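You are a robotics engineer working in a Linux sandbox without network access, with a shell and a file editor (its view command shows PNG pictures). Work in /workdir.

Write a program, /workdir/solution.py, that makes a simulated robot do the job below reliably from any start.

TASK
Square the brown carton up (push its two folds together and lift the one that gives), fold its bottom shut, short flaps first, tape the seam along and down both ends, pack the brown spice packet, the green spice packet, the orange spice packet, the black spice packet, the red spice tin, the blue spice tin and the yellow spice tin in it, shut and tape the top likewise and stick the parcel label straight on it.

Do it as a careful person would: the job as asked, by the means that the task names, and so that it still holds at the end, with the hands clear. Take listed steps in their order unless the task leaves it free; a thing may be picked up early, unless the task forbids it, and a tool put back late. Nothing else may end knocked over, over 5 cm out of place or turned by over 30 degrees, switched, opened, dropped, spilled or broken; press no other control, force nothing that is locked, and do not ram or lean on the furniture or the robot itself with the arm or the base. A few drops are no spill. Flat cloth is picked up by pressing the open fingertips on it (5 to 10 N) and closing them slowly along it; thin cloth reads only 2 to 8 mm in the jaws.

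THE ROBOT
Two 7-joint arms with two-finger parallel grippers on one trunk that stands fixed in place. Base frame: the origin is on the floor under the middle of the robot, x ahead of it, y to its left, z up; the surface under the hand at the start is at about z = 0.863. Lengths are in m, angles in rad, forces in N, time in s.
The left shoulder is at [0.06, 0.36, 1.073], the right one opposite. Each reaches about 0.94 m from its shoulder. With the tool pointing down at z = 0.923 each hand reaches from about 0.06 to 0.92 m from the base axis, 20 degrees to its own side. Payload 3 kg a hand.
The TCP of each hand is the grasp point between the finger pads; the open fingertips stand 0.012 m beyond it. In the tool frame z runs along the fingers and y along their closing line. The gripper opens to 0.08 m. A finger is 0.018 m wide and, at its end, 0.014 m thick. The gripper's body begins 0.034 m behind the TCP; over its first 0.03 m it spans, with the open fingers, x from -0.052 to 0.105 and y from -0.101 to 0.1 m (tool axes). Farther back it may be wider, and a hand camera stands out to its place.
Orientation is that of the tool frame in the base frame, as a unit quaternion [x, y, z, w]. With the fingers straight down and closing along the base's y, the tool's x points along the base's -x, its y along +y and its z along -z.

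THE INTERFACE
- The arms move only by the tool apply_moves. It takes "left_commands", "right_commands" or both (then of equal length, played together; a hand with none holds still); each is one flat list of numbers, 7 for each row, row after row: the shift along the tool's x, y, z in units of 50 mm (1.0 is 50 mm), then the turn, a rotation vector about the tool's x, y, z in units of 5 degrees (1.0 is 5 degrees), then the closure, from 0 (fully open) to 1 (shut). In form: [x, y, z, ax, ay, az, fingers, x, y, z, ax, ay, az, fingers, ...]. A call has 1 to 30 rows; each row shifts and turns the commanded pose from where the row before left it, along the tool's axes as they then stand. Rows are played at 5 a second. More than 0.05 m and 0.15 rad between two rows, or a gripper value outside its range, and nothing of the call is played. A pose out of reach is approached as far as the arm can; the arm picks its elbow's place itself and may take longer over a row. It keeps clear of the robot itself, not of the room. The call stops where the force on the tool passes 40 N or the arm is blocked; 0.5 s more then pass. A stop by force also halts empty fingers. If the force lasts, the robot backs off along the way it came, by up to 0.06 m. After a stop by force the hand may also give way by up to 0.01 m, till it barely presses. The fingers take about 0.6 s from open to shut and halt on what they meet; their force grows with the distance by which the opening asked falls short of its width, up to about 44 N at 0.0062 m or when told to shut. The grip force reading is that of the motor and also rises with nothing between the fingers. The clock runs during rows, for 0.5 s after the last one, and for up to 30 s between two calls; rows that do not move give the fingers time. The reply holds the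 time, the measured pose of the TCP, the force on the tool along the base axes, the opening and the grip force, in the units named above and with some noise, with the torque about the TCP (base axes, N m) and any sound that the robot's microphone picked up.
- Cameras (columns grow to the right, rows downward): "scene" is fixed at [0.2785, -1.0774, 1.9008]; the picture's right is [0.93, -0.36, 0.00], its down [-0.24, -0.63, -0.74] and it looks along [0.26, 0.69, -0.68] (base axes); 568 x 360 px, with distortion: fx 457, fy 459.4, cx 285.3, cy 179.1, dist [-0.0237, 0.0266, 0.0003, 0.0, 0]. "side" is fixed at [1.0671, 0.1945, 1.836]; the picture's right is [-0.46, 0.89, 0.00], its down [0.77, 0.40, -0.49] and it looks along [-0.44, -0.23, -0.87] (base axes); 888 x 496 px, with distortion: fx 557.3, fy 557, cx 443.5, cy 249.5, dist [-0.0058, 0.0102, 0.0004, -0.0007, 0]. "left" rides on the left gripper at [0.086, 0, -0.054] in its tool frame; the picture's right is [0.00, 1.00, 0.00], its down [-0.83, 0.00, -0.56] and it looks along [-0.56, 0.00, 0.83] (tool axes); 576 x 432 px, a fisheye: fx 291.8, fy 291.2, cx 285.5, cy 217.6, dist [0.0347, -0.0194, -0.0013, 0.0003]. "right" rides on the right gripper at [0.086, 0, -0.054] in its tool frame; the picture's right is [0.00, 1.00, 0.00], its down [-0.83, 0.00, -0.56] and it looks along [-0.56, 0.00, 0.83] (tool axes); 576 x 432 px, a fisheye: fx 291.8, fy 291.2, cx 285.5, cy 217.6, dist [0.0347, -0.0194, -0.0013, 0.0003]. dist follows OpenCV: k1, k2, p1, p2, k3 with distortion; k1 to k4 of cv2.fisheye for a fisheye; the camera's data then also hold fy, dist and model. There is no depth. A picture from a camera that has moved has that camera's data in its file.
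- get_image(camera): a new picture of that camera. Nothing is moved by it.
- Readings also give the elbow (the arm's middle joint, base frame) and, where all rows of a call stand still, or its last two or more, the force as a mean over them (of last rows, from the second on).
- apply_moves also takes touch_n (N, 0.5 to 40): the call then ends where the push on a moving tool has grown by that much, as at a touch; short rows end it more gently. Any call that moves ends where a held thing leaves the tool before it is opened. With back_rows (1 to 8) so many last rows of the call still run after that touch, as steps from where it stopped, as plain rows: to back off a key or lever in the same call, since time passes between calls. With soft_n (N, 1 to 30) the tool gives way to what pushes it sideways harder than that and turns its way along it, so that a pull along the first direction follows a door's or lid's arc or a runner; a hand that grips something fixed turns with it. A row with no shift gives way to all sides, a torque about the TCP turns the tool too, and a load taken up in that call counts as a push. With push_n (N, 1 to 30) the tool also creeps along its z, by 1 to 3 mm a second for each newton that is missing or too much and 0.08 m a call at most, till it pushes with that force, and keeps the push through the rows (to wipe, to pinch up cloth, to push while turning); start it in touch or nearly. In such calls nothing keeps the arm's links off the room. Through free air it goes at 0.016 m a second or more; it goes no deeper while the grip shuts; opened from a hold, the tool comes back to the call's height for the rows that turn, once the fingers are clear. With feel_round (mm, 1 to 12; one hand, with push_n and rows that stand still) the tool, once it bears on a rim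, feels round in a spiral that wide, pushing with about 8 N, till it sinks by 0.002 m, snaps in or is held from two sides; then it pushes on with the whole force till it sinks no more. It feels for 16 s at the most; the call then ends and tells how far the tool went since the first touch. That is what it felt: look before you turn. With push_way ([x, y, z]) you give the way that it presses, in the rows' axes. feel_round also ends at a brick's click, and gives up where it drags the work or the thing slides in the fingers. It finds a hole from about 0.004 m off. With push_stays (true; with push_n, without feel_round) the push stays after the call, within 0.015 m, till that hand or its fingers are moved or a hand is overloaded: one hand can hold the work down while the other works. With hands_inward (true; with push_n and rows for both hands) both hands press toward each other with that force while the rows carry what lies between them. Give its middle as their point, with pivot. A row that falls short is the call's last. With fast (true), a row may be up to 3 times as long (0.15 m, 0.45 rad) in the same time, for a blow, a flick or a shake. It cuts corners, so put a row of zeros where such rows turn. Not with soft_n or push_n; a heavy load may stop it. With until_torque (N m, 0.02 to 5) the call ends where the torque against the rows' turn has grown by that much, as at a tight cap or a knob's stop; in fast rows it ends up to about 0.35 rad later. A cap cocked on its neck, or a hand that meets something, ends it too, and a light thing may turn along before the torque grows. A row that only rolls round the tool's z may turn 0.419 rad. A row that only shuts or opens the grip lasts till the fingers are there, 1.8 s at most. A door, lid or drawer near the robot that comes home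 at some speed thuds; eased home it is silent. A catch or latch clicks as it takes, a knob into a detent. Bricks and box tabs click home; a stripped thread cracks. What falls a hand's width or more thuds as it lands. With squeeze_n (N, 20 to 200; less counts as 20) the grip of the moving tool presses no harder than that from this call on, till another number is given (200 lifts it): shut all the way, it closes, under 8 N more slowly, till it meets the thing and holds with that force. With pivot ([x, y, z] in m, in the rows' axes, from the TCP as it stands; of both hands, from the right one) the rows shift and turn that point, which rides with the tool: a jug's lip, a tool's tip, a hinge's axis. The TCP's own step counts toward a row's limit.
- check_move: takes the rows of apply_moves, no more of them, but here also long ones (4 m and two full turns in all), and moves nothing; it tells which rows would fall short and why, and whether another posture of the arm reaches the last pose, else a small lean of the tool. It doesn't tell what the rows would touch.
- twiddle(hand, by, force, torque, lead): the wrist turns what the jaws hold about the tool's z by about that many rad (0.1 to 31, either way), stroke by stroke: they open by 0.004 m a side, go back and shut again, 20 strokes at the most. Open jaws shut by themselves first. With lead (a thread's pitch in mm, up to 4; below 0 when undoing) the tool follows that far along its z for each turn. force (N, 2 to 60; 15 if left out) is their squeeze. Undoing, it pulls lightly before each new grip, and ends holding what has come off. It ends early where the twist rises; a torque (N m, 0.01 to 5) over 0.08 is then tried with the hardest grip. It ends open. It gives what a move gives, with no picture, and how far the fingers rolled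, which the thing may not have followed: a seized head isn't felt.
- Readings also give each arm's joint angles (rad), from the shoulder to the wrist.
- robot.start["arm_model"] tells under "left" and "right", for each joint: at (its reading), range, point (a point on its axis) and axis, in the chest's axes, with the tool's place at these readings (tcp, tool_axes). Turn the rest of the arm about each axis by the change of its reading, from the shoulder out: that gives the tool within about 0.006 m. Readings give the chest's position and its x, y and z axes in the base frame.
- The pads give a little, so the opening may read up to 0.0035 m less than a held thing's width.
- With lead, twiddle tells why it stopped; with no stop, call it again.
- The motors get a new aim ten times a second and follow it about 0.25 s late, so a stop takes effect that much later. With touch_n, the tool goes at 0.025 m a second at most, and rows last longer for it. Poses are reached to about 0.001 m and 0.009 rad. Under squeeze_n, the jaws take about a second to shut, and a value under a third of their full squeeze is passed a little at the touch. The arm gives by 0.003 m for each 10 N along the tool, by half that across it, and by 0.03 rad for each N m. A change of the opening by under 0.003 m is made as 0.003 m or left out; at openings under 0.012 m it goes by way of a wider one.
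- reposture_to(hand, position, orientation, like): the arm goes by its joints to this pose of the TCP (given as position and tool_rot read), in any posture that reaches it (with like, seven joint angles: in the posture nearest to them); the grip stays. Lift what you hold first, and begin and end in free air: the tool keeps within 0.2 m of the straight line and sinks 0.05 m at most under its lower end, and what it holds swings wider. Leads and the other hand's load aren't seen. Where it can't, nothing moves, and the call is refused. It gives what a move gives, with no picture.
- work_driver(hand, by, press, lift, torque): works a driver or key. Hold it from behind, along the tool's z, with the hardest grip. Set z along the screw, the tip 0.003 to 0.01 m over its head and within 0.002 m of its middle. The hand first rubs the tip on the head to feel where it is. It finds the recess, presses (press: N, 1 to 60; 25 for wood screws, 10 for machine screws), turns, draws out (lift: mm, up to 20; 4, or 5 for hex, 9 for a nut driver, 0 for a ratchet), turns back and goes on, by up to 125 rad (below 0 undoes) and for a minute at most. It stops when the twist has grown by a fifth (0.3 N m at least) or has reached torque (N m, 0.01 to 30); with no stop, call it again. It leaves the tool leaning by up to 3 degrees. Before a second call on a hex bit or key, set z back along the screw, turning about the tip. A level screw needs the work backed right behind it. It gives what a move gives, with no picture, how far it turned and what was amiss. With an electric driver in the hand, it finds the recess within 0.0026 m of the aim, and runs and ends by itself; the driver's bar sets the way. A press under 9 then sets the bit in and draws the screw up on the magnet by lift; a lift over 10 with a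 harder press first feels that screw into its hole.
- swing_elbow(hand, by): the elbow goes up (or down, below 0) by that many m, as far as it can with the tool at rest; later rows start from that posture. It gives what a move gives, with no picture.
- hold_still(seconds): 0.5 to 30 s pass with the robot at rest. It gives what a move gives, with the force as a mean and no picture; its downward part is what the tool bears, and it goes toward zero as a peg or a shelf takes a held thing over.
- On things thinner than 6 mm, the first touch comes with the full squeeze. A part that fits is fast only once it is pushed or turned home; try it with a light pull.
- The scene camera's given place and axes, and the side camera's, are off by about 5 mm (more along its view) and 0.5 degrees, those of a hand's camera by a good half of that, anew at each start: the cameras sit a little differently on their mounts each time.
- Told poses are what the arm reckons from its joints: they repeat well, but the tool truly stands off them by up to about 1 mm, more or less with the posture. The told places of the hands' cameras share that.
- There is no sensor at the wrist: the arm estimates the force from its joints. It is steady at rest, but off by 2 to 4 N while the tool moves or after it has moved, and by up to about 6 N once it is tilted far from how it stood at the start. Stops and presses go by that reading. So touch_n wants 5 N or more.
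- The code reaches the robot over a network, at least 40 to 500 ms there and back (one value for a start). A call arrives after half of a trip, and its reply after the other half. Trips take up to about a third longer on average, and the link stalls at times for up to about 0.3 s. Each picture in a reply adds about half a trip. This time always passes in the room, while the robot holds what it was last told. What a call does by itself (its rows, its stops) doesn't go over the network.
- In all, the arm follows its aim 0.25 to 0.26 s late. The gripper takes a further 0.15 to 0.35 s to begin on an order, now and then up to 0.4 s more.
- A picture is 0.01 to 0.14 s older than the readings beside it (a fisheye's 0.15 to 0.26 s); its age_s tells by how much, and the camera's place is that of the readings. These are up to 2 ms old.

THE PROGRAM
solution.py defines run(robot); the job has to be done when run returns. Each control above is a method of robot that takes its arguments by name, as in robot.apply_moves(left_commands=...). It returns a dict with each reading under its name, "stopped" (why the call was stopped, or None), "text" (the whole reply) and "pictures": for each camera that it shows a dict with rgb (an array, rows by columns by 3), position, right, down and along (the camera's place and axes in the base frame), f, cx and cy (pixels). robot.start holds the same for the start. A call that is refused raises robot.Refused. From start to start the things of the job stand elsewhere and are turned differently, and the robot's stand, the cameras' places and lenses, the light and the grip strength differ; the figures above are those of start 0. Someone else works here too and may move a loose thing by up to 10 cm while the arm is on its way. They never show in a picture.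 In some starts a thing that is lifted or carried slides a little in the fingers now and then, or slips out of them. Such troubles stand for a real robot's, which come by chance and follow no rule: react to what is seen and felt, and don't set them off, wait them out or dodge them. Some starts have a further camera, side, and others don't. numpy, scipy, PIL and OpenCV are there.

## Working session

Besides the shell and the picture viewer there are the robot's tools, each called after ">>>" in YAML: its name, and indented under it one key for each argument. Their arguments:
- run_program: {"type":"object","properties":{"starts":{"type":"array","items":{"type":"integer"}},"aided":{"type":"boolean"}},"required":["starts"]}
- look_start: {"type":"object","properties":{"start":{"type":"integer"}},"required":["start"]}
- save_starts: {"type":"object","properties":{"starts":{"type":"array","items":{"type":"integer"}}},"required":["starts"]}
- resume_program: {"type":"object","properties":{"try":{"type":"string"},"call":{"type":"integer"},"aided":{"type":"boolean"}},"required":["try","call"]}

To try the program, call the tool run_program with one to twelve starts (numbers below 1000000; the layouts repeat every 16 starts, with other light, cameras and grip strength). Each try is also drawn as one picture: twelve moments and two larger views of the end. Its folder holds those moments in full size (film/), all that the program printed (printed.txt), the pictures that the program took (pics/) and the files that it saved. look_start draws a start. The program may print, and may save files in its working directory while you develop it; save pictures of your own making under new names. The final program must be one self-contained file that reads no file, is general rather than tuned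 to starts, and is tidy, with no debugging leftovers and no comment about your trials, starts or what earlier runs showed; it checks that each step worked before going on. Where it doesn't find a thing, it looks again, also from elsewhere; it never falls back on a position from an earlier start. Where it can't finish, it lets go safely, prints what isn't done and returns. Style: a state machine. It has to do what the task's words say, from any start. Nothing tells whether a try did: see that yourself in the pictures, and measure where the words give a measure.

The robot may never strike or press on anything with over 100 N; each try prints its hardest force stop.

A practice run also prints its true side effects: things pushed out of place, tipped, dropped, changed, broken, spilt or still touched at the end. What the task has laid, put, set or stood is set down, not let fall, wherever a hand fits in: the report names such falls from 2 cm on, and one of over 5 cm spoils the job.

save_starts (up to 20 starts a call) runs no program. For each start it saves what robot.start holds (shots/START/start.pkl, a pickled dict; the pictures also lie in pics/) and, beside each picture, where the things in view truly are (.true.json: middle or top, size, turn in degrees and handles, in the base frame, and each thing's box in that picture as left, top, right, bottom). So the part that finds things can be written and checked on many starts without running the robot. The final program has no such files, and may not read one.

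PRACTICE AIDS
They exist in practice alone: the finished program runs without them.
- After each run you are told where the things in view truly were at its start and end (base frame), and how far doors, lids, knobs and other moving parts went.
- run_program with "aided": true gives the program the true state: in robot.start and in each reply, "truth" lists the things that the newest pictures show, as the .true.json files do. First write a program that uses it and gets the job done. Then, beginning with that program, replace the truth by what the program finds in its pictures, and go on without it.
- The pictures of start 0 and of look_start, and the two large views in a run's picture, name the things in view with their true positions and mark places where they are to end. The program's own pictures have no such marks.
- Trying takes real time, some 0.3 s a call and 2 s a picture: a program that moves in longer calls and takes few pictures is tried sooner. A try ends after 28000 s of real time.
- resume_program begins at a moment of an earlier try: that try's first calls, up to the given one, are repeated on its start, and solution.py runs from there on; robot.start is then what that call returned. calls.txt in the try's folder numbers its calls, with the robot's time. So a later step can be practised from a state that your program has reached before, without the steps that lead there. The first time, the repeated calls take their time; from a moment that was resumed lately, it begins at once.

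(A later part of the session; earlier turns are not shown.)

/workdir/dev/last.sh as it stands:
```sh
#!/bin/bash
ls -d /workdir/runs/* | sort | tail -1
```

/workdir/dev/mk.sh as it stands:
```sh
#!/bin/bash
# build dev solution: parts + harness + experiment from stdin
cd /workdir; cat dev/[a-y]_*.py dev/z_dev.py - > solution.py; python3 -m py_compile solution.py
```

```bash
cd /workdir && sed -n 1,440p dev/d_job.py
```

```text
# ---------------------------------------------------------------- poses of the hands at the carton

# The height of the upper long creases: bottom up on the open top flaps, and upright on the shut bottom.
CREASE = {"bottom": 0.187, "top": 0.103}


class Box:
    """The standing carton. Its seam runs along d, toward the left hand's end; s points to the left hand's side."""

    def __init__(self, pose, height):
        self.pose, self.height = np.array(pose, float), height
        self.d = turn(Z, pose[2]) @ X
        self.s = np.cross(self.d, Z)

    def at(self, along, across, up):
        """A point measured from the middle of the opening."""
        return placed((along, -across, self.height + up), self.pose)

    def stands_at(self, goal, slack=1.5):
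        return math.dist(self.pose[:2], goal[:2]) < 0.01 * slack and abs(self.pose[2] - goal[2]) < 3 * slack

    def pinch(self, k, up):
        """Fingers astride the upper edge of a short flap. Each hand keeps to its own side, so that the arms don't meet."""
        return self.at(k * HALF_L, k * 0.02, FLAP - 0.004 + up), tool(-Z * cosd(10) - k * self.s * sind(10), k * self.s)

    def short_flap(self, k, inside, up):
        """Open hand at one end, with its inner fingertip that far inside the wall and over the crease."""
        tilt = 0 if k > 0 else np.interp(up, [0.05, 0.1], [0, 14])
        R = tool(-Z * cosd(tilt) + k * self.d * sind(tilt), k * self.s)
        inward = R[:, 1] * np.sign(R[:, 1] @ (-k * self.d))
        return self.at(k * (HALF_L - inside), 0, up - 0.0035) - 0.047 * inward - 0.012 * R[:, 2], R, 0.08

    def long_flap(self, k, inside, up, along=0.0):
        """Open hand at one side, with both fingertips that far inside the wall and over the crease."""
        R = tool(-Z * cosd(30) - k * self.s * sind(30), k * self.s)
        return self.at(along, k * (HALF_W - inside), up) - R @ [-0.009, 0, 0.012], R, 0.08

    def corner(self, k, end, gap, up):
        """Open fingers astride an upright edge, that far from its two walls."""
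        outward = unit(end * self.d + k * self.s)
        return self.at(end * 0.1215, k * HALF_W, up + 0.012) + (1.414 * gap - 0.031) * outward, tool(-Z, outward), 0.08

    def astride(self, up, opening):
        """One fingertip on each long flap, near the left hand's end of the seam."""
        R = tool(-Z * cosd(20) - self.d * sind(20), self.d)
        return self.at(0.075, 0, up) - R @ [0.009, 0, 0.012], R, opening

    def roller(self, along, up, lean, across=0.0):
        """The hand that has the gun's roller there, with the handle leading by `lean`."""
        ex, ey = -Z * cosd(lean) - self.d * sind(lean), -self.d * cosd(lean) + Z * sind(lean)
        G = np.column_stack([ex, ey, np.cross(ex, ey)])
        return self.at(along, across, up) + G @ (GUN_GRIP - ROLLER), G @ GUN_TOOL

    def gun_aside(self, along, height):
        """The hand on the right of the carton, that high over the table, with the gun on its edge and level."""
        return self.at(along, -0.27, height - self.height), self.roller(0, 0, 90)[1]

    def ends(self):
        """Places from which each hand's camera sees one end wall and the top."""
        return {h: (self.at(0.225 * k, 0.2 * k, 0.15), self.pose[2] + 35 + 90 * k, 45) for h, k in SIDE.items()}

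    def tape_seen(self, near, far):
        """Every 2 cm up one end, along the seam and down the other: how much stronger or glossier the colour is there than beside it."""
        def gain(view, along, up):
            across = np.array([[self.at(along, s, up) for s in row] for row in ((-0.012, -0.004, 0.004, 0.012), (-0.05, -0.04, 0.04, 0.05))])
            on, beside = view.sample(view.saturation + np.log(view.value + 0.02) / 2, across).mean(1)
            return np.nan_to_num(on - beside)
        return ([gain(far, -0.1235, up) for up in (-0.03, -0.012)] + [gain(near, 0.1235, up) for up in (-0.012, -0.03)]
                + [max(gain(view, along, 0.003) for view in (far, near)) for along in np.linspace(-0.11, 0.11, 12)])

    def flank(self, k, gap, height, roll, tilt):
        """Open fingertips against a long wall, at that height over the table."""
        R = tool(-k * self.s, turn(self.s, roll) @ -Z) @ turn(Y, tilt)
        return self.at(0, k * (0.089 + gap + 0.009 * abs(sind(tilt))), height - self.height) - 0.012 * R[:, 2], R, 0.08

    def inside(self, lane, along, height):
        """The hand within the carton, in one of the two lanes that its camera leaves it. Leaning gets it farther along."""
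        tilt = np.interp(along, [-0.022, -0.016, 0.016, 0.028], [-4, 0, 0, 15])
        return self.at(along, lane * 0.027, height - self.height), tool(-Z * cosd(tilt) + self.d * sind(tilt), -lane * self.s)


def camera_pose(eye, yaw, pitch):
    """The hand's pose for a camera at `eye` whose clear view is centred that far from straight down."""
    R = down(yaw, pitch - 20)
    return eye - R @ [0.086, 0, -0.054], R


def above(hand, p, R, height):
    """The pose at that height over the table that is nearest to this one."""
    return reachable(hand, np.array([*p[:2], TABLE + height]), R), R


def pinching(tip, way, pitch):
    """A hand whose fingertips meet there, one over the other, pointing along `way` and down."""
    R = tool(way * cosd(pitch) - Z * sind(pitch), np.cross(way, Z))
    return tip - 0.012 * R[:, 2], R


# ---------------------------------------------------------------- the job

# Places of the cameras, each as (eye, yaw, pitch).
LOOKOUTS = [
    {"left": ((0.40, 0.24, 1.33), 0, 3), "right": ((0.40, -0.28, 1.33), 0, 3)},
    {"left": ((0.62, 0.20, 1.29), 0, 22), "right": ((0.58, -0.40, 1.29), 0, 16)},
    {"left": ((0.55, 0.36, 1.29), -100, 11), "right": ((0.55, -0.42, 1.29), 100, 11)},
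    {"left": ((0.72, 0.42, 1.25), -60, 12), "right": ((0.50, -0.58, 1.27), 20, 20)},
]
BESIDE = {"left": ((0.53, 0.31, 1.33), -90, 42), "right": ((0.53, -0.31, 1.33), 90, 42)}
SEEN = 0.14
# The tape gun is heavy, so it travels low, by way of this place over the bare table.
GATE = np.array([0.5, -0.32, TABLE + 0.11])
# The places in each lane in turn: the end that an item goes to, and how far from the middle its inner side is pushed.
SLOTS = {1: [(-1, 0.07), (1, 0.073), (1, 0.029)], -1: [(-1, 0.066), (1, 0.066)]}


class Job:
    """Each state does one step, checks it and names the next. A state that meets trouble is begun again."""

    def __init__(self, robot):
        self.robot, self.arms, self.room = robot, Arms(robot), Room()
        self.mounts, self.views = dict.fromkeys(HANDS, np.zeros(6)), []
        self.path = self.tube = self.box = self.gun_home = self.put_back = None
        self.side, self.packed, self.lifted, self.attempt = "bottom", set(), set(), 0
        self.slots = {lane: list(slots) for lane, slots in SLOTS.items()}

    def run(self, state="survey"):
        visits = collections.Counter()
        while state != "done":
            step = state, self.side, len(self.packed)
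            visits[step] += 1
            if self.attempt > 7 or visits[step] > 30:
                print(f"Not done: the step '{state}' ({self.side}, {len(self.packed)} items packed) and all that follows it.")
                return
            try:
                state, self.attempt = getattr(self, state)(), 0
            except (Trouble, self.robot.Refused) as trouble:
                print(f"{state}: {trouble}")
                self.attempt += 1
                self.let_go()

    def let_go(self):
        """Sets down what the hands hold, and draws them clear."""
        arms = self.arms

        def back_off(hand):
            p, R = arms.aim[hand]
            back = p - 0.04 * R[:, 2]
            arms.move(**{hand: [(None, None, min(arms.opening(hand) + 0.015, 0.08))] * 3 + [(back,)]}, speed=0.06)

        def rise(hand):
            p, R = arms.aim[hand]
            arms.move(**{hand: [above(hand, p, R, max(p[2] - TABLE, 0.28))]})

        def attempt(action, *hands):
            arms.aim = {h: arms.pose(h) for h in HANDS}
            with contextlib.suppress(Trouble, self.robot.Refused):
                action(*hands)

        for action in (self.put_back, self.put_back, arms.lower):
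            if arms.loaded:
                attempt(action)
        arms.loaded = ()
        for action, hand in itertools.product((back_off, rise), HANDS):
            attempt(action, hand)

    def both(self, path, **options):
        return self.arms.move(**{h: path(k) for h, k in SIDE.items()}, **options)

    # ------------------------------------------------------------ looking

    def view(self, hand):
        picture = self.robot.get_image(camera=hand)["pictures"][hand]
        return View(picture, hand, self.arms.opening(hand), self.mounts[hand])

    def look(self, places):
        self.arms.travel(**{h: [(*camera_pose(*place), 0.08)] for h, place in places.items()})
        views = [self.view(h) for h in places]
        for h in places:
            self.arms.unwind(h)
        return views

    def find(self, views, names):
        """Notes where these things are, and returns those that the views don't show. Of two items that fit one place, the likelier has it."""
        room, missing = self.room, list(names)

        def best_fit(name):
            forms = [name, *FALLEN.get(name, ())] if name in self.lifted else [name]
            return max(((*search(views, SHAPES[form], YAWS[name], room.region(name, missing)), form) for form in forms), key=lambda fit: fit[1])

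        for group in ([name for name in names if name not in ITEMS], [name for name in names if name in ITEMS]):
            for name, (pose, score, form) in sorted({name: best_fit(name) for name in group}.items(), key=lambda fit: -fit[1][1]):
                if any(math.dist(pose[:2], room.at[other][:2]) < 0.03 for other in room.items() if other not in missing):
                    pose, score, form = best_fit(name)
                if score > SEEN * (1 if name in ITEMS else 1.3):
                    room.at[name], room.form[name] = pose, form
                    missing.remove(name)
        return missing

    def find_again(self, hand, names):
        """Looks for these things with one hand's camera, and at last with the other's too."""
        self.views = views = []
        for places in [{hand: places[hand]} for places in LOOKOUTS] + LOOKOUTS[:2]:
            views += self.look(places)
            if len(views) > 1 and not (names := self.find(views, names)):
                return
        raise Trouble("can't find: " + ", ".join(names))

    def confirm(self, hand, name, within, least=1.7 * SEEN):
        """Measures a thing anew from where the hand is."""
        pose, score = refine([self.view(hand)], SHAPES[self.room.form[name]], self.room.at[name])
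        if score < least or math.dist(pose[:2], self.room.at[name][:2]) > within:
            raise Trouble(f"not where it was: {name}")
        return pose

    def find_carton(self, shapes, near, first=BESIDE):
        """The pose of the carton and the key of the shape that fits it best."""
        self.views = views = []
        for places in (first, LOOKOUTS[0]):
            views += self.look(places)
            fits = [(*refine(views, shape, np.array(near, float), 0.03), key) for key, shape in shapes.items()]
            if max(fit[1] for fit in fits) < 2 * SEEN:
                where = np.linalg.norm(AREA[..., :2] - near[:2], axis=-1) < 0.2
                fits += [(*search(views, shape, near[2] + np.arange(-81, 91, 9), where), key) for key, shape in shapes.items()]
            pose, score, key = max(fits, key=lambda fit: fit[1])
            if score > 1.5 * SEEN:
                return pose, key
        raise Trouble("can't find the carton")

    def find_box(self, *angles, first=BESIDE):
        """Measures the standing carton anew, and returns the one of these angles that its long flaps are nearest to."""
        height = CREASE[self.side]
        pose, angle = self.find_carton({angle: standing(height, angle) for angle in angles}, np.array([*self.box.pose, 0]), first)
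        self.box, self.room.at["open"] = Box(pose[:3], height), pose[:3]
        return angle

    def survey(self):
        room, views = self.room, []
        for places in LOOKOUTS:
            views += self.look(places)
            if len(views) < 6:
                continue
            self.mounts = find_mounts(views)
            room.corner = table_corner(views)
            missing = self.find(views, ("flat", *FIXED, *ITEMS))
            if not missing:
                room.at["flat"], self.gun_home = slotted_end(views, room.at["flat"]), room.at["gun"]
                return "clear"
        raise Trouble("can't find: " + ", ".join(missing))

    # ------------------------------------------------------------ handling items

    def pick(self, name, for_packing):
        """Takes an item up with the left hand, and returns the grasp."""
        arms, room = self.arms, self.room
        p, R, opening = room.grasp(name, room.at[name], for_packing)
        arms.travel(left=[(*above("left", p - 0.1 * R[:, 2], R, 0.25), opening), (p - 0.08 * R[:, 2],)])
        pose = self.confirm("left", name, 0.025)
        twist = turn(Z, 0 if name in TINS else wrap(pose[2] - room.at[name][2], 0, 180))
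        p, R = twist @ (p - [*room.at[name][:2], 0]) + [*pose[:2], 0], twist @ R
        room.at[name] = np.array([*pose[:2], room.at[name][2] + heading(twist @ X)])
        arms.aim["left"] = arms.pose("left")
        arms.move(left=[(p - 0.07 * R[:, 2], R), (p - 0.04 * R[:, 2],)])
        if arms.move(left=[(p,)], touch_n=8):
            raise Trouble(f"the hand met something on its way to the {name} item")
        if not self.attempt:  # In the hand's shadow an item may not show at all.
            self.confirm("left", name, 0.015, 0.7 * SEEN)
        arms.shut("left", newtons=20)
        arms.check_grip("left", 0.03)
        self.lifted.add(name)
        arms.loaded, self.put_back = ("left",), functools.partial(self.set_down, p, R, opening)
        arms.move(left=[(p - 0.08 * R[:, 2],)], speed=0.08)
        return p, R, opening

    def set_down(self, p, R, opening):
        """Carries the held item to that pose of the hand."""
        arms, (start, held) = self.arms, self.arms.aim["left"]
        arms.check_grip("left", 0.03)
        height, hover = 0.25 if "open" in self.room.at else 0.105, p - 0.08 * R[:, 2]
        arms.travel(left=[above("left", start, held, height), above("left", hover, held, height), above("left", hover, R, height), (hover,), (p - 0.03 * R[:, 2],)])
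        arms.move(left=[(p + 0.001 * Z,)], touch_n=8)
        arms.loaded = ()
        arms.move(left=[(None, None, opening)] * 4 + [(hover,), above("left", hover, R, 0.25)])

    def park(self, name, path=None):
        """Sets an item, or the neighbour that keeps the hand from it, out of the way."""
        room = self.room
        name = room.first_to_shift(name)
        grasp = room.grasp(name, room.at[name], False)
        if grasp is None or room.parking(name, grasp, path) is None:
            self.drag("left", name, room.dragging(name))
            return self.find_again("left", [name])
        grasp = self.pick(name, False)
        pose, p, R = room.parking(name, grasp, path) or (room.at[name], *grasp[:2])
        self.set_down(p, R, grasp[2])
        room.at[name] = pose

    def drag(self, hand, name, plan):
        """Draws a thing under the fingertips to where it can be grasped."""
        if plan is None:
            raise Trouble(f"there is no room to shift: {name}")
        arms, (p, R, shift) = self.arms, plan
        arms.travel(**{hand: [(*above(hand, p - 0.1 * R[:, 2], R, 0.3), 0.0), (p - 0.08 * R[:, 2],), (p - 0.02 * R[:, 2] + 0.008 * Z,)]})
        arms.trim(hand)
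        if arms.move(**{hand: [(p + 0.008 * Z,), (p - 0.012 * Z,)]}, speed=0.015, touch_n=5):
            p = arms.aim[hand][0]
            arms.move(**{hand: [(), (), (p + shift,)]}, speed=0.045, push_n=7 if name in ITEMS else 12, push_way=(R.T @ -Z).tolist())
        arms.move(**{hand: [(arms.aim[hand][0] + 0.02 * Z - 0.04 * R[:, 2],)]})
        arms.move(**{hand: [above(hand, *arms.aim[hand], 0.3)]})

    # ------------------------------------------------------------ from the flat carton to the standing one

    def clear(self):
        """Shifts one item that is in the way of the work, or that could not be packed from where it lies."""
        room = self.room
        if self.attempt:
            self.find_again("left", ITEMS)
        self.path = room.slide_path()
        if self.path is None:
            raise Trouble("there is no room to square the carton")
        for name in ITEMS:
            alone = {**dict.fromkeys(ITEMS), "flat": None, "open": PACK_AT}
            if room.leeway(rim(name, room.at[name]), self.path) < (0.008 if len(self.path) > 1 else 0) or not room.grasp(name, room.at[name], True, **alone):
                self.park(name, self.path)
                return "clear"
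        return "slide" if len(self.path) > 1 else "square"

    def find_flat(self):
        self.room.at["flat"] = self.find_carton({0: SHAPES["flat"]}, self.room.at["flat"])[0]
        return self.room.at["flat"]

    def slide(self):
        """Draws the flat carton along its path under two fingertips. Small circles on the way let it turn with them."""
        arms, start = self.arms, self.room.at["flat"]
        if math.dist(self.find_flat()[:2], start[:2]) > 0.008:
            return "clear"
        yaw = wrap(self.path[:, 2].mean() + 90, 70, 180) - self.path[:, 2].mean()
        poses = np.vstack([self.path[0], *(np.linspace(a, b, 2 + int(max(abs(b - a) / [0.007, 0.007, 1])))[1:] for a, b in zip(self.path, self.path[1:]))])
        circles = [min(0.007, 0.002 * i, 0.002 * (len(poses) - 1 - i)) * turn(Z, 72 * i) @ X for i in range(len(poses))]
        steps = [(placed((0, 0, 0.0255), pose) + circle, down(pose[2] + yaw)) for pose, circle in zip(poses, circles)]
        arms.travel(right=[(steps[0][0] + 0.15 * Z, steps[0][1], 0.08), (steps[0][0] + 0.02 * Z,)])
        if not arms.move(right=[(steps[0][0] - 0.012 * Z,)], touch_n=6):
            raise Trouble("the hand did not meet the flat carton")
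        level = (arms.aim["right"][0][2] - steps[0][0][2]) * Z
        arms.move(right=[()] * 3 + [(p + level, R) for p, R in steps[1:]] + [()] * 2, speed=0.1, push_n=10)
        arms.move(right=[(arms.aim["right"][0] + 0.15 * Z,)])
        self.room.at["flat"] = self.path[-1]
        self.find_flat()
        return "clear"

    def square(self):
        """Pushes the two folds together and lifts the one that gives, then bends the creases so that it stays open."""
        arms, flat = self.arms, self.find_flat()
        if not self.room.ready(flat):
            return "clear"
        e = turn(Z, flat[2]) @ X
        middle, across = placed((-0.0045, 0, 0), flat), np.cross(Z, e)

        def folds(angle, bite, up=0.0):
            """The hands at the folds for that angle of the walls. Late on, the left fold is lifted to leave its hand room."""
            lift, lean, early = (np.interp(angle, (2, 47, 62, 80, 100, 128), values) for values in
                                 ((0, 0.003, 0.018, 0.05, 0.082, 0.118), (0, 0, 12, 21, 33, 52), (1, 1, 0.5, 0, 0, 0)))
            rock = math.degrees(math.asin(lift / 0.2395))
            left = (0.0375 - 0.2395 * cosd(rock) - 0.012 * cosd(lean) + bite) * e
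            left[2] = max(lift + 0.0035 - 0.012 * sind(lean), 0.0135 + min(lift, 0.0015) + 0.009 * sind(lean))
            right = (0.0495 + 0.171 * cosd(angle - rock) - 0.0054 * early - bite) * e
            right[2] = 0.0015 + 0.171 * sind(angle - rock) + 0.008 * early
            return {"left": (middle + left + up * Z, turn(across, -lean) @ tool(-Z, -e), 0.05),
                    "right": (middle + right + up * Z, turn(across, -6 * early) @ tool(-Z, e), 0.05)}

        arms.travel(**{h: [folds(2, -0.012, up)[h] for up in (0.18, 0.05)] for h in HANDS})
        arms.trim(*HANDS)
        if arms.sweep(folds, [(2, -0.012, 0.05), (2, -0.012, 0)], touch_n=10):
            raise Trouble("a hand met something beside the carton")
        arms.sweep(folds, [(2, -0.012)] + [(2, 0.007)] * 4, speed=0.02)
        squeeze = (arms.force("right") - arms.force("left")) @ e / 2
        if squeeze < 4:
            raise Trouble("the hands are not at the folds")
        bite = 0.007 + (min(25 + 3 * self.attempt, 31) - squeeze) / 2000
        arms.sweep(folds, [(2, 0.007), (2, bite), (2, bite), (5, bite)], speed=0.008)
        arms.sweep(folds, [(5, bite), (9, bite), (14, 0.85 * bite), (21, 0.6 * bite), (28, 0.35 * bite), (47, 0.001)], speed=0.025)
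        arms.sweep(folds, [(47, 0.001), (62, 0), (80, 0), (100, 0), (128, 0)], speed=0.04)
        arms.wait(5)
        arms.sweep(folds, [(128, 0), (100, 0), (84, 0)], speed=0.04)
        (left, _), (right, _) = arms.aim["left"], arms.aim["right"]
        arms.move(right=[(right + 0.03 * e + 0.02 * Z,), (right + 0.03 * e + 0.1 * Z,)], left=[(left - 0.015 * e,), (left - 0.05 * e + 0.02 * Z,)], speed=0.05)
        arms.move(left=[(left - 0.06 * e + 0.22 * Z,)])
        if self.find_tube([*(middle - 0.082 * e)[:2], flat[2]]) < 30:
            raise Trouble("the carton did not open")
        del self.room.at["flat"]
        return "stand"

    def find_tube(self, near):
        """Measures the lying carton anew, and returns the angle of its narrow walls."""
        self.tube, angle = self.find_carton({angle: lying_tube(angle) for angle in (2, *range(35, 100, 7))}, np.array(near))
        return angle

    def stand(self):
        """Takes the lying carton by its two short bottom flaps and stands it on its top."""
        arms, angle = self.arms, self.find_tube(self.tube)
        e = turn(Z, self.tube[2]) @ X
        bottom, middle = np.cross(e, Z), placed((0, 0, 0.089), self.tube)
        R = tool(-bottom - Z, Z)

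        def flap(k, angle, back=0.0, up=0.0):
            return middle - k * 0.1215 * e + 0.12 * (e * cosd(angle) + Z * sind(angle)) + (up - 0.0855) * Z + (0.1255 + back) * bottom, R

        def carrying(t, gap):
            Q = turn(Z, t * wrap(STAND_AT[2] - 180 - self.tube[2])) @ turn(e, -90 * t)
            centre = middle + t * (np.array([*STAND_AT[:2], 0]) - middle)
            centre[2] = TABLE + 0.1355 * sind(90 * t) + 0.089 * cosd(90 * t) + gap
            return {h: (centre + Q @ (flap(k, 90)[0] - middle), Q @ R) for h, k in SIDE.items()}

        arms.travel(**{h: [(flap(k, angle, 0.02, 0.24)[0] - k * 0.05 * e, tool(-Z, -bottom), 0.08), flap(k, angle, 0.04, 0.1), flap(k, angle, 0.035, 0.02)] for h, k in SIDE.items()})
        arms.trim(*HANDS)
        self.both(lambda k: [flap(k, angle), (None, None, 0.02), (*flap(k, 90), 0.008)], speed=0.05)
        arms.shut(*HANDS)
        if min(arms.opening(h) for h in HANDS) < 0.0015:
            raise Trouble("a flap is not in the fingers")
        arms.loaded, self.put_back = HANDS, arms.lower
        arms.sweep(carrying, [(0, 0), (0, 0.045), (0.7, 0.045), (1, 0.025)], speed=0.08, spin=0.4)
        arms.sweep(carrying, [(1, 0.025), (1, 0.002)], speed=0.03)
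        arms.loaded = ()
        self.both(lambda k: [(None, None, 0.06)] * 3)
        arms.move(**{h: [(arms.aim[h][0] + [0, 0, 0.045],), (arms.aim[h][0] + [-0.04, 0.03 * k, 0.08], tool(-Z, X))] for h, k in SIDE.items()})
        self.box = Box(STAND_AT, CREASE["bottom"])
        self.find_box(0)
        return "place"

    def place(self):
        """Carries the open carton by its short flaps to where the next work is done."""
        arms, packing = self.arms, self.side == "top" and len(self.packed) < len(ITEMS)
        goal = PACK_AT if packing else SHUT_AT
        if self.attempt or self.packed:
            self.find_box(0)
        box = self.box
        p, R = box.pinch(1, 0.035)
        arms.travel(left=[(p + 0.04 * box.d, R, 0.07), (p,)], right=[(*box.pinch(-1, 0.035), 0.07), ()])
        arms.trim(*HANDS)
```

```bash
cd /workdir && sed -n 441,880p dev/d_job.py
```

```text
        if self.both(lambda k: [box.pinch(k, -0.015)], touch_n=8):
            raise Trouble("a finger came down on a flap")
        arms.shut(*HANDS)
        ways = [Box(pose, box.height) for pose in np.linspace(box.pose, goal, 8)]
        self.both(lambda k: [way.pinch(k, -0.007) for way in ways] + [ways[-1].pinch(k, -0.0155)], speed=0.08, spin=0.5)
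        self.both(lambda k: [(None, None, 0.06)] * 3 + [(*ways[-1].pinch(k, 0.035), 0.08)])
        self.box = ways[-1]
        self.find_box(0)
        if not self.box.stands_at(goal, 1):
            raise Trouble("the carton did not stay where it was put")
        return "pack" if packing else "fold"

    # ------------------------------------------------------------ shutting and taping

    def fold(self):
        """Folds the short flaps in, then holds them down with one hand while the first long flap goes over them."""
        arms = self.arms
        if self.attempt:
            self.find_box(0, 20, 35, 50)
        box = self.box

        def short(inside, up):
            return {h: box.short_flap(k, inside, up) for h, k in SIDE.items()}

        def between(up):
            return box.at(0, 0.045, up + 0.012), tool(-Z, box.s)

        def pushing(hand, angle):
            """The fingertips begin on the flap's edge, so that they press the carton down rather than over."""
            r, lap = np.interp(angle, [0, 35, 60, 90], [0.082, 0.082, 0.07, 0.052]), np.interp(angle, [35, 60], [0.009, 0])
            off = 0.002 + 0.018 * max(0, sind(angle - 60))
            return box.long_flap(SIDE[hand], r * sind(angle) - off * cosd(angle) + lap * cosd(30), r * cosd(angle) + off * sind(angle) + lap * sind(30))

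        def swing(hand):
            arms.move(**{hand: [pushing(hand, 1)]}, speed=0.03)
            arms.sweep(lambda angle: {hand: pushing(hand, angle)}, [1, 35, 60, 93], speed=0.04)

        arms.travel(**{h: [step] for h, step in short(-0.02, 0.1).items()})
        arms.trim(*HANDS)
        arms.sweep(short, [(-0.02, 0.1), (-0.02, 0.05), (0.024, 0.05), (0.024, -0.014)], speed=0.06)
        arms.wait(4)
        arms.sweep(short, [(0.024, -0.014), (0.024, 0.04), (0.01, 0.11)], speed=0.08)
        arms.move(**{h: [(arms.aim[h][0] + 0.07 * k * box.s,)] for h, k in SIDE.items()})
        arms.move(left=[between(0.11), between(0.05)], right=[box.long_flap(-1, -0.03, 0.12), box.long_flap(-1, 0.006, 0.1)])
        arms.move(left=[between(-0.012)], speed=0.05)
        swing("right")
        arms.move(left=[between(0.1), box.long_flap(1, 0.006, 0.115), box.long_flap(1, 0.006, 0.1)])
        swing("left")
        arms.wait(2)
        self.both(lambda k: [box.long_flap(k, inside, up) for inside, up in ((0.04, 0.035), (-0.02, 0.07), (-0.05, 0.12))], speed=0.08)
        if self.find_box(0, 20, 35, 50) < 30:
            raise Trouble("the flaps did not stay folded")
        return "tape"

    def tape(self):
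        if self.attempt:
            self.find_box(50, 90)
        self.bring_gun(self.room.gun_stand(self.gun_home), self.room.can_take_gun)
        if not self.box.stands_at(SHUT_AT):
            self.push_back()
        if not (self.attempt and self.taped()):
            self.hold_flaps()
            self.take_gun()
            self.lay_tape()
            self.return_gun()
            if not self.taped():
                raise Trouble("the tape has gaps")
        return "flip" if self.side == "bottom" else "label"

    def push_back(self):
        """Slides the shut carton back to its working place by two opposite corners."""
        self.find_box(50, 90)
        arms, start = self.arms, self.box
        end = 1 if start.pose[2] < SHUT_AT[2] else -1

        def holding(t, gap, up):
            box = Box(start.pose + t * (SHUT_AT - start.pose), start.height)
            return {h: box.corner(k, k * end, gap, up) for h, k in SIDE.items()}

        arms.travel(**{h: [step] for h, step in holding(0, 0.01, 0.1).items()})
        arms.trim(*HANDS)
        if arms.sweep(holding, [(0, 0.01, 0.1), (0, 0.01, 0.005), (0, 0.01, -0.018)], touch_n=15):
            raise Trouble("a finger came down on the carton")
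        arms.sweep(holding, [(0, 0.01, -0.018), (0, 0.001, -0.018), (1, 0.001, -0.018), (1, 0.01, -0.018), (1, 0.01, 0.1)], speed=0.05, spin=0.3)
        self.box = Box(SHUT_AT, start.height)
        self.find_box(50, 90)
        if not self.box.stands_at(SHUT_AT):
            raise Trouble("the carton is not at its working place")

    def taped(self):
        return self.find_box(50, 90, first=self.box.ends()) == 90 and min(self.box.tape_seen(*self.views[:2])) > 0.06

    def gun_grasp(self, back=0.0):
        pose = self.room.at["gun"]
        return placed(GUN_GRIP - back * X, pose), turn(Z, pose[2]) @ GUN_TOOL

    def bring_gun(self, goal, fits=lambda pose: True):
        """Sees to it that the tape gun lies near that pose, the right way up."""
        room = self.room
        for _ in range(10):
            self.find_again("right", ["gun"])
            pose, form = room.at["gun"], room.form["gun"]
            wanted = goal if form == "gun" else room.righting_place()
            there = math.dist(pose[:2], wanted[:2]) < 0.025 and abs(wrap(pose[2] - wanted[2])) < 12
            if form in HUB_SIDE and (steps := room.gun_tipping(pose)):
                self.tip_gun(steps)
            elif form == "gun upside down" and there:
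                self.turn_gun_over()
            elif form == "gun" and there and fits(pose):
                return
            elif steps := room.gun_slide(wanted):
                self.slide_gun(steps)
            else:
                self.find(self.views, ["leaflet"])
                self.drag("right", "gun", room.gun_dragging())
        raise Trouble("can't get the tape gun to its place")

    def grip_gun(self, p, R, opening, newtons):
        arms = self.arms
        arms.travel(right=[(*above("right", p, R, 0.3), opening), (p + 0.1 * Z,), (p + 0.04 * Z,)])
        arms.trim("right")
        if arms.move(right=[(p,)], touch_n=8):
            raise Trouble("the hand met something on its way to the tape gun")
        arms.shut("right", newtons=newtons)
        arms.check_grip("right", 0.015)

    def slide_gun(self, steps):
        """Shifts the gun by the top of its handle, with the hand's body high enough to pass over the label's feeder."""
        self.grip_gun(*steps[0], 0.05, 200)
        self.arms.move(right=steps, speed=0.04, spin=0.3)
        self.arms.move(right=[(None, None, 0.05)] * 3 + [(steps[-1][0] + 0.2 * Z,)])

    def tip_gun(self, steps):
        """Leans the gun past its balance, and draws the open fingers out from under it."""
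        arms, (p, R) = self.arms, steps[-1]
        self.grip_gun(*steps[0], 0.08, 20)
        arms.move(right=steps[:-1], speed=0.04, spin=0.3)
        arms.move(right=[(None, None, 0.08)] * 3 + [(p,)], speed=0.03)
        arms.move(right=[(reachable("right", p + 0.2 * Z, R),)])

    def turn_gun_over(self):
        """Lets the gun hang from the end of its handle, and lays it down to the other side."""
        arms, pose = self.arms, self.room.at["gun"]
        p, (x, y, _) = placed((-0.047, 0, 0.022), pose), gun_in_the_open(0)

        def hanging(ahead, height, pitch):
            return {"right": (np.array([x - 0.047 + ahead, y, TABLE + height]), down(0, pitch))}

        self.grip_gun(p, down(pose[2] + 180), 0.05, 20)
        arms.move(right=[(p + 0.31 * Z,)], speed=0.08)
        arms.travel(right=[hanging(0.3, 0.33, 0)["right"]], speed=0.12, spin=0.5)
        arms.sweep(hanging, [(0.3, 0.33, 0), (0.28, 0.32, 40), (0.21, 0.28, 40), (0.13, 0.23, 30), (0.05, 0.14, 15), (0.01, 0.06, 0), (0, 0.031, 0)], speed=0.06, spin=0.4)
        arms.move(right=[(None, None, 0.05)] * 3 + [hanging(0, 0.25, 0)["right"]])

    def hold_flaps(self):
        arms, box = self.arms, self.box
        arms.travel(left=[box.astride(0.1, 0.075)])
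        arms.move(left=[box.astride(*key) for key in ((0.05, 0.075), (0.035, 0.055), (0.02, 0.04), (-0.002, 0.04))], speed=0.05)
        arms.press("left", -Z, 14)

    def take_gun(self):
        """Grips the handle with one finger up against the roll, which braces the gun in the jaws."""
        arms, (p, R) = self.arms, self.gun_grasp(0.015)
        arms.travel(right=[(p + 0.3 * Z, R, 0.05), (p + 0.15 * Z,)])
        self.room.at["gun"] = self.confirm("right", "gun", 0.02)
        p, R = self.gun_grasp(0.015)
        arms.move(right=[(p + 0.06 * Z, R)])
        arms.trim("right")
        self.confirm("right", "gun", 0.008)
        if arms.move(right=[(p,)], touch_n=8):
            raise Trouble("the hand met something on its way to the tape gun")
        p, R = self.gun_grasp(-0.005)
        arms.move(right=[(None, None, 0.028)] * 3 + [(p,), (), ()], speed=0.02)
        arms.shut("right")
        if not 0.018 < arms.opening("right") < 0.025:
            raise Trouble("the tape gun is not in the fingers")
        arms.loaded, self.put_back = ("right",), self.return_gun
        self.lifted.add("gun")
        arms.move(right=[(p + 0.03 * Z,), (p + 0.1 * Z,)], speed=0.1)

    def lay_tape(self):
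        """Up one end, along the seam and down the other end, while the left hand holds the flaps."""
        arms, box = self.arms, self.box

        def roll(keys, **options):
            arms.sweep(lambda along, up, lean: {"right": box.roller(along, up, lean)}, keys, **options)

        arms.travel(right=[(GATE,), box.roller(-0.155, 0.11 - box.height, 10, -0.18), box.roller(-0.155, -0.05, -5), box.roller(-0.15, -0.06, -5)])
        arms.trim("right")
        arms.heard, firm = "", np.interp(arms.last["right_grip_force"], [22, 34], [0, 0.006])
        for n, wall in enumerate(-0.12 - firm + np.array([0, 0.004, 0.008])):
            dabs = [(along, up, -5) for up in np.linspace(-0.058, -0.006, 6) for along in (-0.128, wall, wall)]
            roll([(-0.15, 0.005, -5)] * (n > 0) + [(-0.15, -0.06, -5), *dabs, (-0.127, 0.008, -5)], speed=0.05)
            if "rip" in arms.heard:
                break
        up = 0.018
        roll([(-0.127, 0.008, -5), (-0.127, up, 0)] + [(-0.113, up, 22)] * 4)
        free, push = arms.force("right")[2], 0
        while push < 6.5:
            up -= min(8 - push, 6) * 0.00022
            if up < 0.003:
                raise Trouble("the roller does not bear on the carton")
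            roll([(-0.113, up, 22)] * 3)
            push = arms.force("right")[2] - free
        roll([(-0.113, up, 22), (-0.045, up, 22)], speed=0.05)
        arms.move(left=[box.astride(0.03, 0.04), *(box.long_flap(1, 0.04, *key) for key in ((0.045, 0.07), (0.03, 0.03), (0.014, 0.03)))], speed=0.1)
        arms.raise_elbow("left")
        arms.press("left", -Z, 18)
        roll([(-0.045, up, 22), (-0.045, up - 0.002, 40), (-0.045, up - 0.006, 56)])
        roll([(-0.045, up - 0.006, 56), (0.112, up - 0.006, 56)], speed=0.05)
        roll([(0.112, up - 0.006, 56), (0.122, up - 0.002, 56), (0.13, 0.014, 56), (0.142, 0.01, 56), (0.143, -0.008, 56)], speed=0.04)
        wall = 0.127 + firm / 4
        roll([(0.143, -0.008, 56), (wall, -0.006, 56), (wall, -0.006, 56), (wall, -0.06, 56)], speed=0.04)
        roll([(wall, -0.06, 56), (0.15, -0.06, 56), (0.16, 0.06, 56)], speed=0.1)
        arms.move(left=[box.long_flap(1, 0.04, 0.04, 0.03), box.long_flap(1, -0.08, 0.12, 0.03)])
        arms.travel(right=[box.roller(0.15, 0.08, 70), box.gun_aside(0.08, 0.22 + box.height / 3), box.gun_aside(0.06, 0.165)])

    def return_gun(self):
        arms, (p, R) = self.arms, self.gun_grasp()
        arms.check_grip("right", 0.015)
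        start = arms.aim["right"][0]
        if start[1] > -0.2:
            arms.move(right=[(start + 0.08 * Z,)], speed=0.08)
            arms.unwind("right")
            arms.travel(right=[self.box.gun_aside(0.05, 0.35)])
        arms.travel(right=[(GATE, R), (p + 0.1 * Z,), (p + 0.06 * Z,)])
        arms.trim("right")
        arms.move(right=[(p + 0.001 * Z,)], touch_n=12)
        arms.loaded = ()
        arms.move(right=[(None, None, 0.04)] * 3 + [self.gun_grasp(0.012), (p + 0.1 * Z,), (p + 0.3 * Z,)])

    def flip(self):
        """Turns the carton over between the fingertips, which hold it only while they stand nearly square on its walls."""
        if self.attempt:
            self.find_box(90 if self.side == "bottom" else 0)
        if self.side == "top":
            return "place"
        arms, start = self.arms, self.box

        def holding(gap, height, roll, tilt):
            box = Box(start.pose - 0.015 * start.s * roll / 180, start.height)
            return {h: box.flank(k, gap, height, roll, tilt) for h, k in SIDE.items()}

        arms.travel(**{h: [step] for h, step in holding(0.07, 0.27, 0, 90).items()})
        arms.sweep(holding, [(0.07, 0.27, 0, 90), (0.05, 0.18, 0, 35), (0.015, 0.137, 0, 14)])
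        arms.trim(*HANDS)
        arms.sweep(holding, [(0.015, 0.137, 0, 14), (0.005, 0.127, 0, 14), (-0.004, 0.127, 0, 14)], speed=0.03)
        if (arms.force("left") - arms.force("right")) @ start.s < 8:
            raise Trouble("the hands do not bear on the carton")
        arms.loaded, self.put_back = HANDS, arms.lower
        arms.sweep(holding, [(-0.004, 0.127, 0, 14), (-0.004, 0.19, 0, 0)], speed=0.06, spin=0.4)
        arms.sweep(holding, [(-0.004, 0.19, 0, 0), (-0.004, 0.19, 180, 0)], spin=0.5)
        self.side = "top"
        arms.sweep(holding, [(-0.004, 0.19, 180, 0), (-0.004, 0.1, 180, -14), (-0.004, 0.078, 180, -14)], speed=0.06, spin=0.4)
        arms.sweep(holding, [(-0.004, 0.078, 180, -14), (-0.004, 0.063, 180, -14)], speed=0.02)
        arms.loaded = ()
        arms.sweep(holding, [(-0.004, 0.063, 180, -14), (0.008, 0.066, 180, -14), (0.03, 0.11, 180, -22), (0.07, 0.2, 180, -30), (0.09, 0.28, 160, -70)], speed=0.1)
        self.find_box(0)
        return "place"

    # ------------------------------------------------------------ packing

    def pack(self):
        """Brings the next item into the middle of a lane: packets into the left one, tins into the right one.

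        It travels low and comes in over the left wall, so that it stays on the table if it slips."""
        if len(self.packed) == len(ITEMS):
            return "place"
        arms, room, name = self.arms, self.room, ITEMS[len(self.packed)]
        lane = -1 if name in TINS else 1
        stray = self.fallen_in(name, lane) if self.attempt and name in self.lifted else None
        if self.attempt:
            self.find_box(0)
        if stray is not None:
            along = np.clip((stray - self.box.pose)[:2] @ self.box.d[:2], -0.016, 0.016)
            return self.stow(name, lane, along, *self.regrip(lane, along))
        if self.attempt or not self.packed:
            self.find_again("left", ITEMS[len(self.packed):])
        if not room.grasp(name, room.at[name], True):
            self.park(name)
            return "pack"
        self.pick(name, True)
        self.track_box()
        box, (p, R) = self.box, arms.aim["left"]
        gate = box.at(0, 0.22, p[2] - TABLE - box.height), box.inside(lane, 0, 0)[1]
        low_way = [(p, R), (p + max((gate[0] - p) @ box.s, 0) * box.s, R), gate]
        arms.travel(left=[*(low_way if room.is_free(name, low_way) else [above("left", p, R, 0.25)]), above("left", *gate, 0.25)])
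        for lane in (lane, -lane):
            along = -0.016 if lane > 0 and not self.slots[lane] else 0
            arms.travel(left=[self.box.inside(lane, along, 0.25)])
            height = self.reach_in(lane, along)
            arms.check_grip("left", 0.03)
            if height < 0.085:
                return self.stow(name, lane, along, height, height < 0.056)
            arms.move(left=[self.box.inside(lane, along, 0.25)])
        raise Trouble(f"there is no room in the carton for the {name} item")

    def track_box(self):
        """Measures the open carton anew with the right hand's camera, which watches it during the packing."""
        pose, score = refine([self.view("right")], standing(CREASE["top"], 0), self.box.pose, 0.025)
        if score < 1.5 * SEEN:
            raise Trouble("the carton is not where it was")
        self.box, self.room.at["open"] = Box(pose, CREASE["top"]), pose

    def fallen_in(self, name, lane):
        """The pose of an item that has gone from the table and shows in the carton."""
        box, [(colour, corners)] = self.box, SHAPES[name]
        if search(self.look(LOOKOUTS[0]) + self.look(LOOKOUTS[1]), SHAPES[name], YAWS[name], self.room.region(name))[1] > 1.5 * SEEN:
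            return None
        views = [view for along in (0.07, -0.07) for view in self.look({"left": (box.at(along, 0.045, 0.23), box.pose[2] + 90, 0)})]
        for view in views:
            view.learn("not card", placed(lattice(-0.06, 0.06, -0.08, 0.08, 0.008, 0.008, 0.01), box.pose)[None])
        along, across = (abs((AREA - box.at(0, 0, 0)) @ box.d), (AREA - box.at(0, 0, 0)) @ box.s)
        inside = (along < 0.1) & (abs(across) < 0.07)
        searches = [("not card", 0.006, inside & (along < 0.04) & (lane * across > -0.01)), (colour, 0.006, inside), (colour, 0.045, inside)]
        pose, score = max((search(views, [(look, corners + layer * Z)], YAWS[name], where) for look, layer, where in searches), key=lambda fit: fit[1])
        return pose if score > 1.3 * SEEN else None

    def reach_in(self, lane, along):
        """Lowers the left hand into the carton, and returns the height that it gets down to."""
        self.arms.raise_elbow("left")
        self.arms.trim("left")
        self.arms.move(left=[self.box.inside(lane, along, 0.17)])
        self.arms.move(left=[self.box.inside(lane, along, 0.041)], touch_n=8)
        return self.arms.aim["left"][0][2] - TABLE

    def regrip(self, lane, along):
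        """Lifts a loose item a little off the carton's floor. Returns the hand's height, and whether it has the item."""
        arms = self.arms
        arms.travel(left=[(*self.box.inside(lane, along, 0.25), 0.08)])
        if (height := self.reach_in(lane, along)) < 0.045:
            arms.shut("left", newtons=20)
        arms.move(left=[self.box.inside(lane, along, height + 0.007)], speed=0.03)
        return height + 0.007, 0.03 < arms.opening("left") < 0.055

    def stow(self, name, lane, along, height, on_floor, retries=2):
        """Sets the item down. One that is to go to an end must lie on the short flap there, or it catches on its edge."""
        arms, box = self.arms, self.box
        end, inner = self.slots[lane][0] if on_floor and self.slots[lane] else (0, 0)
        p, R = box.inside(lane, {1: 0.028, 0: along, -1: -0.022}[end], height)
        arms.move(left=[(p, R)], speed=0.04, spin=0.3)
        arms.loaded = ()
        self.packed.add(name)
        self.room.at.pop(name, None)
        arms.move(left=[(None, None, min(arms.opening("left") + 0.011, 0.08))] * 4 + [(p - 0.03 * R[:, 2],)], speed=0.05)
        pushed = end and self.push(lane, end, inner)
        arms.move(left=[(*box.inside(lane, 0, height + 0.04), 0.04), box.inside(lane, 0, 0.25)], speed=0.1)
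        if end:
            self.track_box()
            if pushed and end * (self.box.at(0, 0, 0) - box.at(0, 0, 0)) @ box.d < 0.016:
                self.slots[lane].pop(0)
            elif retries:
                return self.stow(name, lane, 0.01 * end, *self.regrip(lane, 0.01 * end), retries - 1)
        return "pack"

    def push(self, lane, end, inner):
        """Pushes an item to an end with the back of a finger, bit by bit in case the finger rides up on it."""
        arms, box, behind = self.arms, self.box, {1: -0.016, -1: 0.028}[end]
        arms.move(left=[(None, None, 0.0)] * 2 + [box.inside(lane, behind, 0.07)], speed=0.06, spin=0.4)
        if arms.move(left=[box.inside(lane, behind, 0.043)], touch_n=8):
            return False
        free = arms.force("left")[2]
        for reach in np.arange(inner - 0.014, end * behind + 0.008, -0.008)[::-1]:
            along = min(reach, 0.016)
            arms.move(left=[(*box.inside(lane, end * along, 0.041), 2 * (reach - along))] * 2, speed=0.04, spin=0.4)
            if arms.force("left")[2] - free > 6:
                return False
        return True

    # ------------------------------------------------------------ the label

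    def label(self):
        """Peels the label off by its overhanging end, and lays it lengthwise on the top, far end first."""
        arms, room = self.arms, self.room
        if self.attempt:
            self.find_box(90)
            self.find_again("right", ["feeder"])
        p, R = camera_pose(placed((-0.18, 0, 0.33), room.at["feeder"]), room.at["feeder"][2], 32)
        arms.travel(left=[camera_pose(*BESIDE["left"])], right=[(reachable("right", p, R), R, 0.08)])
        box, feeder = self.box, self.confirm("right", "feeder", 0.02)
        way = turn(Z, feeder[2]) @ X

        def peeling(ahead, up, pitch, opening):
            return *pinching(placed((ahead - 0.044, 0, 0.075 + up), feeder), way, pitch), opening

        arms.travel(right=[peeling(-0.02, 0.2, 55, 0.04), peeling(-0.02, 0.04, 55, 0.04)])
        arms.trim("right")
        arms.move(right=[peeling(-0.02, 0, 52, 0.04), peeling(0, 0, 49, 0.04), (), ()], speed=0.04, spin=0.3)
        arms.move(right=[peeling(0, 0, 49, 0.02)] * 3 + [peeling(0.002, 0.01, 49, 0.02), peeling(0.006, 0.02, 49, 0.02)], speed=0.03)
        arms.shut("right")
        with contextlib.suppress(Slipped):  # The label is too thin for the jaws to tell.
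            arms.move(right=[peeling(0.006, 0.12, 49, 0)], speed=0.04)
        arms.move(right=[peeling(0, 0.2, 49, 0)], speed=0.04)
        view = self.view("right")
        if np.nanmean(view.sample(view.likeness("dark"), placed(lattice(0, 0.05, -0.03, 0.03, 0.075, 0.075, 0.01), feeder)[None])) < 0.5:
            raise Trouble("the label has stayed on its feeder")
        far, way = box.at(-0.052, -0.04, 0.002), -box.d

        def laying(back, up, pitch):
            return {"right": pinching(far - back * way + up * Z, way, pitch)}

        arms.travel(right=[laying(0.059, 0.15, 45)["right"]], speed=0.15)
        arms.trim("right")
        arms.sweep(laying, [(0.059, 0.15, 45), (0.059, 0.083, 45), (0.078, 0.06, 45), (0.087, 0.042, 45), (0.0915, 0.028, 48), (0.092, 0.024, 50)], speed=0.03)
        arms.move(right=[(None, None, 0.014)] * 4)
        arms.sweep(laying, [(0.092, 0.024, 50), (0.12, 0.03, 50), (0.13, 0.08, 60)], speed=0.03)
        self.find_label()
        return "smooth"

    def find_label(self):
        self.find_box(90)
        pose, score = refine(self.views, SHAPES["label"], np.array([*self.box.at(0.005, -0.04, 0)[:2], self.box.pose[2]]), 0.02)
        if score < 2 * SEEN:
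            raise Trouble("the label is not on the carton")
        return pose

    def smooth(self):
        """Presses the label down from end to end, and sees that it lies straight."""
        arms, box = self.arms, self.box
        arms.travel(right=[(box.at(-0.04, -0.04, 0.1), tool(-Z, box.d), 0.03)])
        for along in (-0.04, -0.01, 0.02, 0.05):
            arms.move(right=[(arms.aim["right"][0] + 0.012 * Z,), (box.at(along, -0.04, 0.028),)])
            if not arms.move(right=[(box.at(along, -0.04, 0.002),)], speed=0.012, touch_n=9):
                raise Trouble("the hand did not meet the carton")
        arms.move(right=[(arms.aim["right"][0] + 0.15 * Z,)])
        if abs(self.find_label()[2] - self.box.pose[2]) > 8:
            print("Not done: the label is not straight.")
        return "tidy"

    def tidy(self):
        """Slides the tape gun back to its own place, if it had to be shifted."""
        self.bring_gun(self.gun_home)
        return "done"


def run(robot):
    Job(robot).run()
```

```bash
cd /workdir && echo "def run(robot): dev(robot)" | dev/mk.sh && python3 -c "import ast;ast.parse(open('solution.py').read())" && cat dev/sm.sh dev/lc.sh && ls runs | tail -10 && df -h /workdir | tail -1
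```

```text
#!/bin/bash
# summary of runs: states, troubles, vision errors
for d in /workdir/runs/${1:-$(basename $(/workdir/dev/last.sh) | cut -c1-3)}*; do echo "# $(basename $d)"; grep -E '^(==|!!|--)' $d/log.txt | sed 's/ (\(bottom\|top\), try 0)//; s/^== //; s/-- carton ([^)]*) key/c/' | tr '\n' ';' | cut -c1-${W:-1500}; echo; tail -n 3 $d/printed.txt | cut -c1-300; done
#!/bin/bash
# compact log: lc.sh RUN FROM TO
d=$(ls -d /workdir/runs/$1* | head -1)
awk -v a=${2:-0} -v b=${3:-99999} '/^#/{n=substr($1,2)+0} n>=a&&n<=b&&!/ img /' $d/log.txt | sed 's/ [a-z]*=[-0-9.]*//g; s/ t90//; s/hand out of reach, approached as far as the arm can//; s/(the readings are from after the stop); the commanded pose is now the measured one//; s/\([0-9]\.[0-9]\{3\}\)[0-9]\([,)]\)/\1\2/g; s/  */ /g' | { [ -n "$C" ] && cat || sed 's/C([^)]*) y[-0-9]*//'; } | cut -c1-${W:-230}
092_start16
093_start19
094_start48
094_start49
094_start50
094_start51
094_start52
094_start53
094_start54
094_start55
/dev/vda        252G  4.3G   77G   6% /
```

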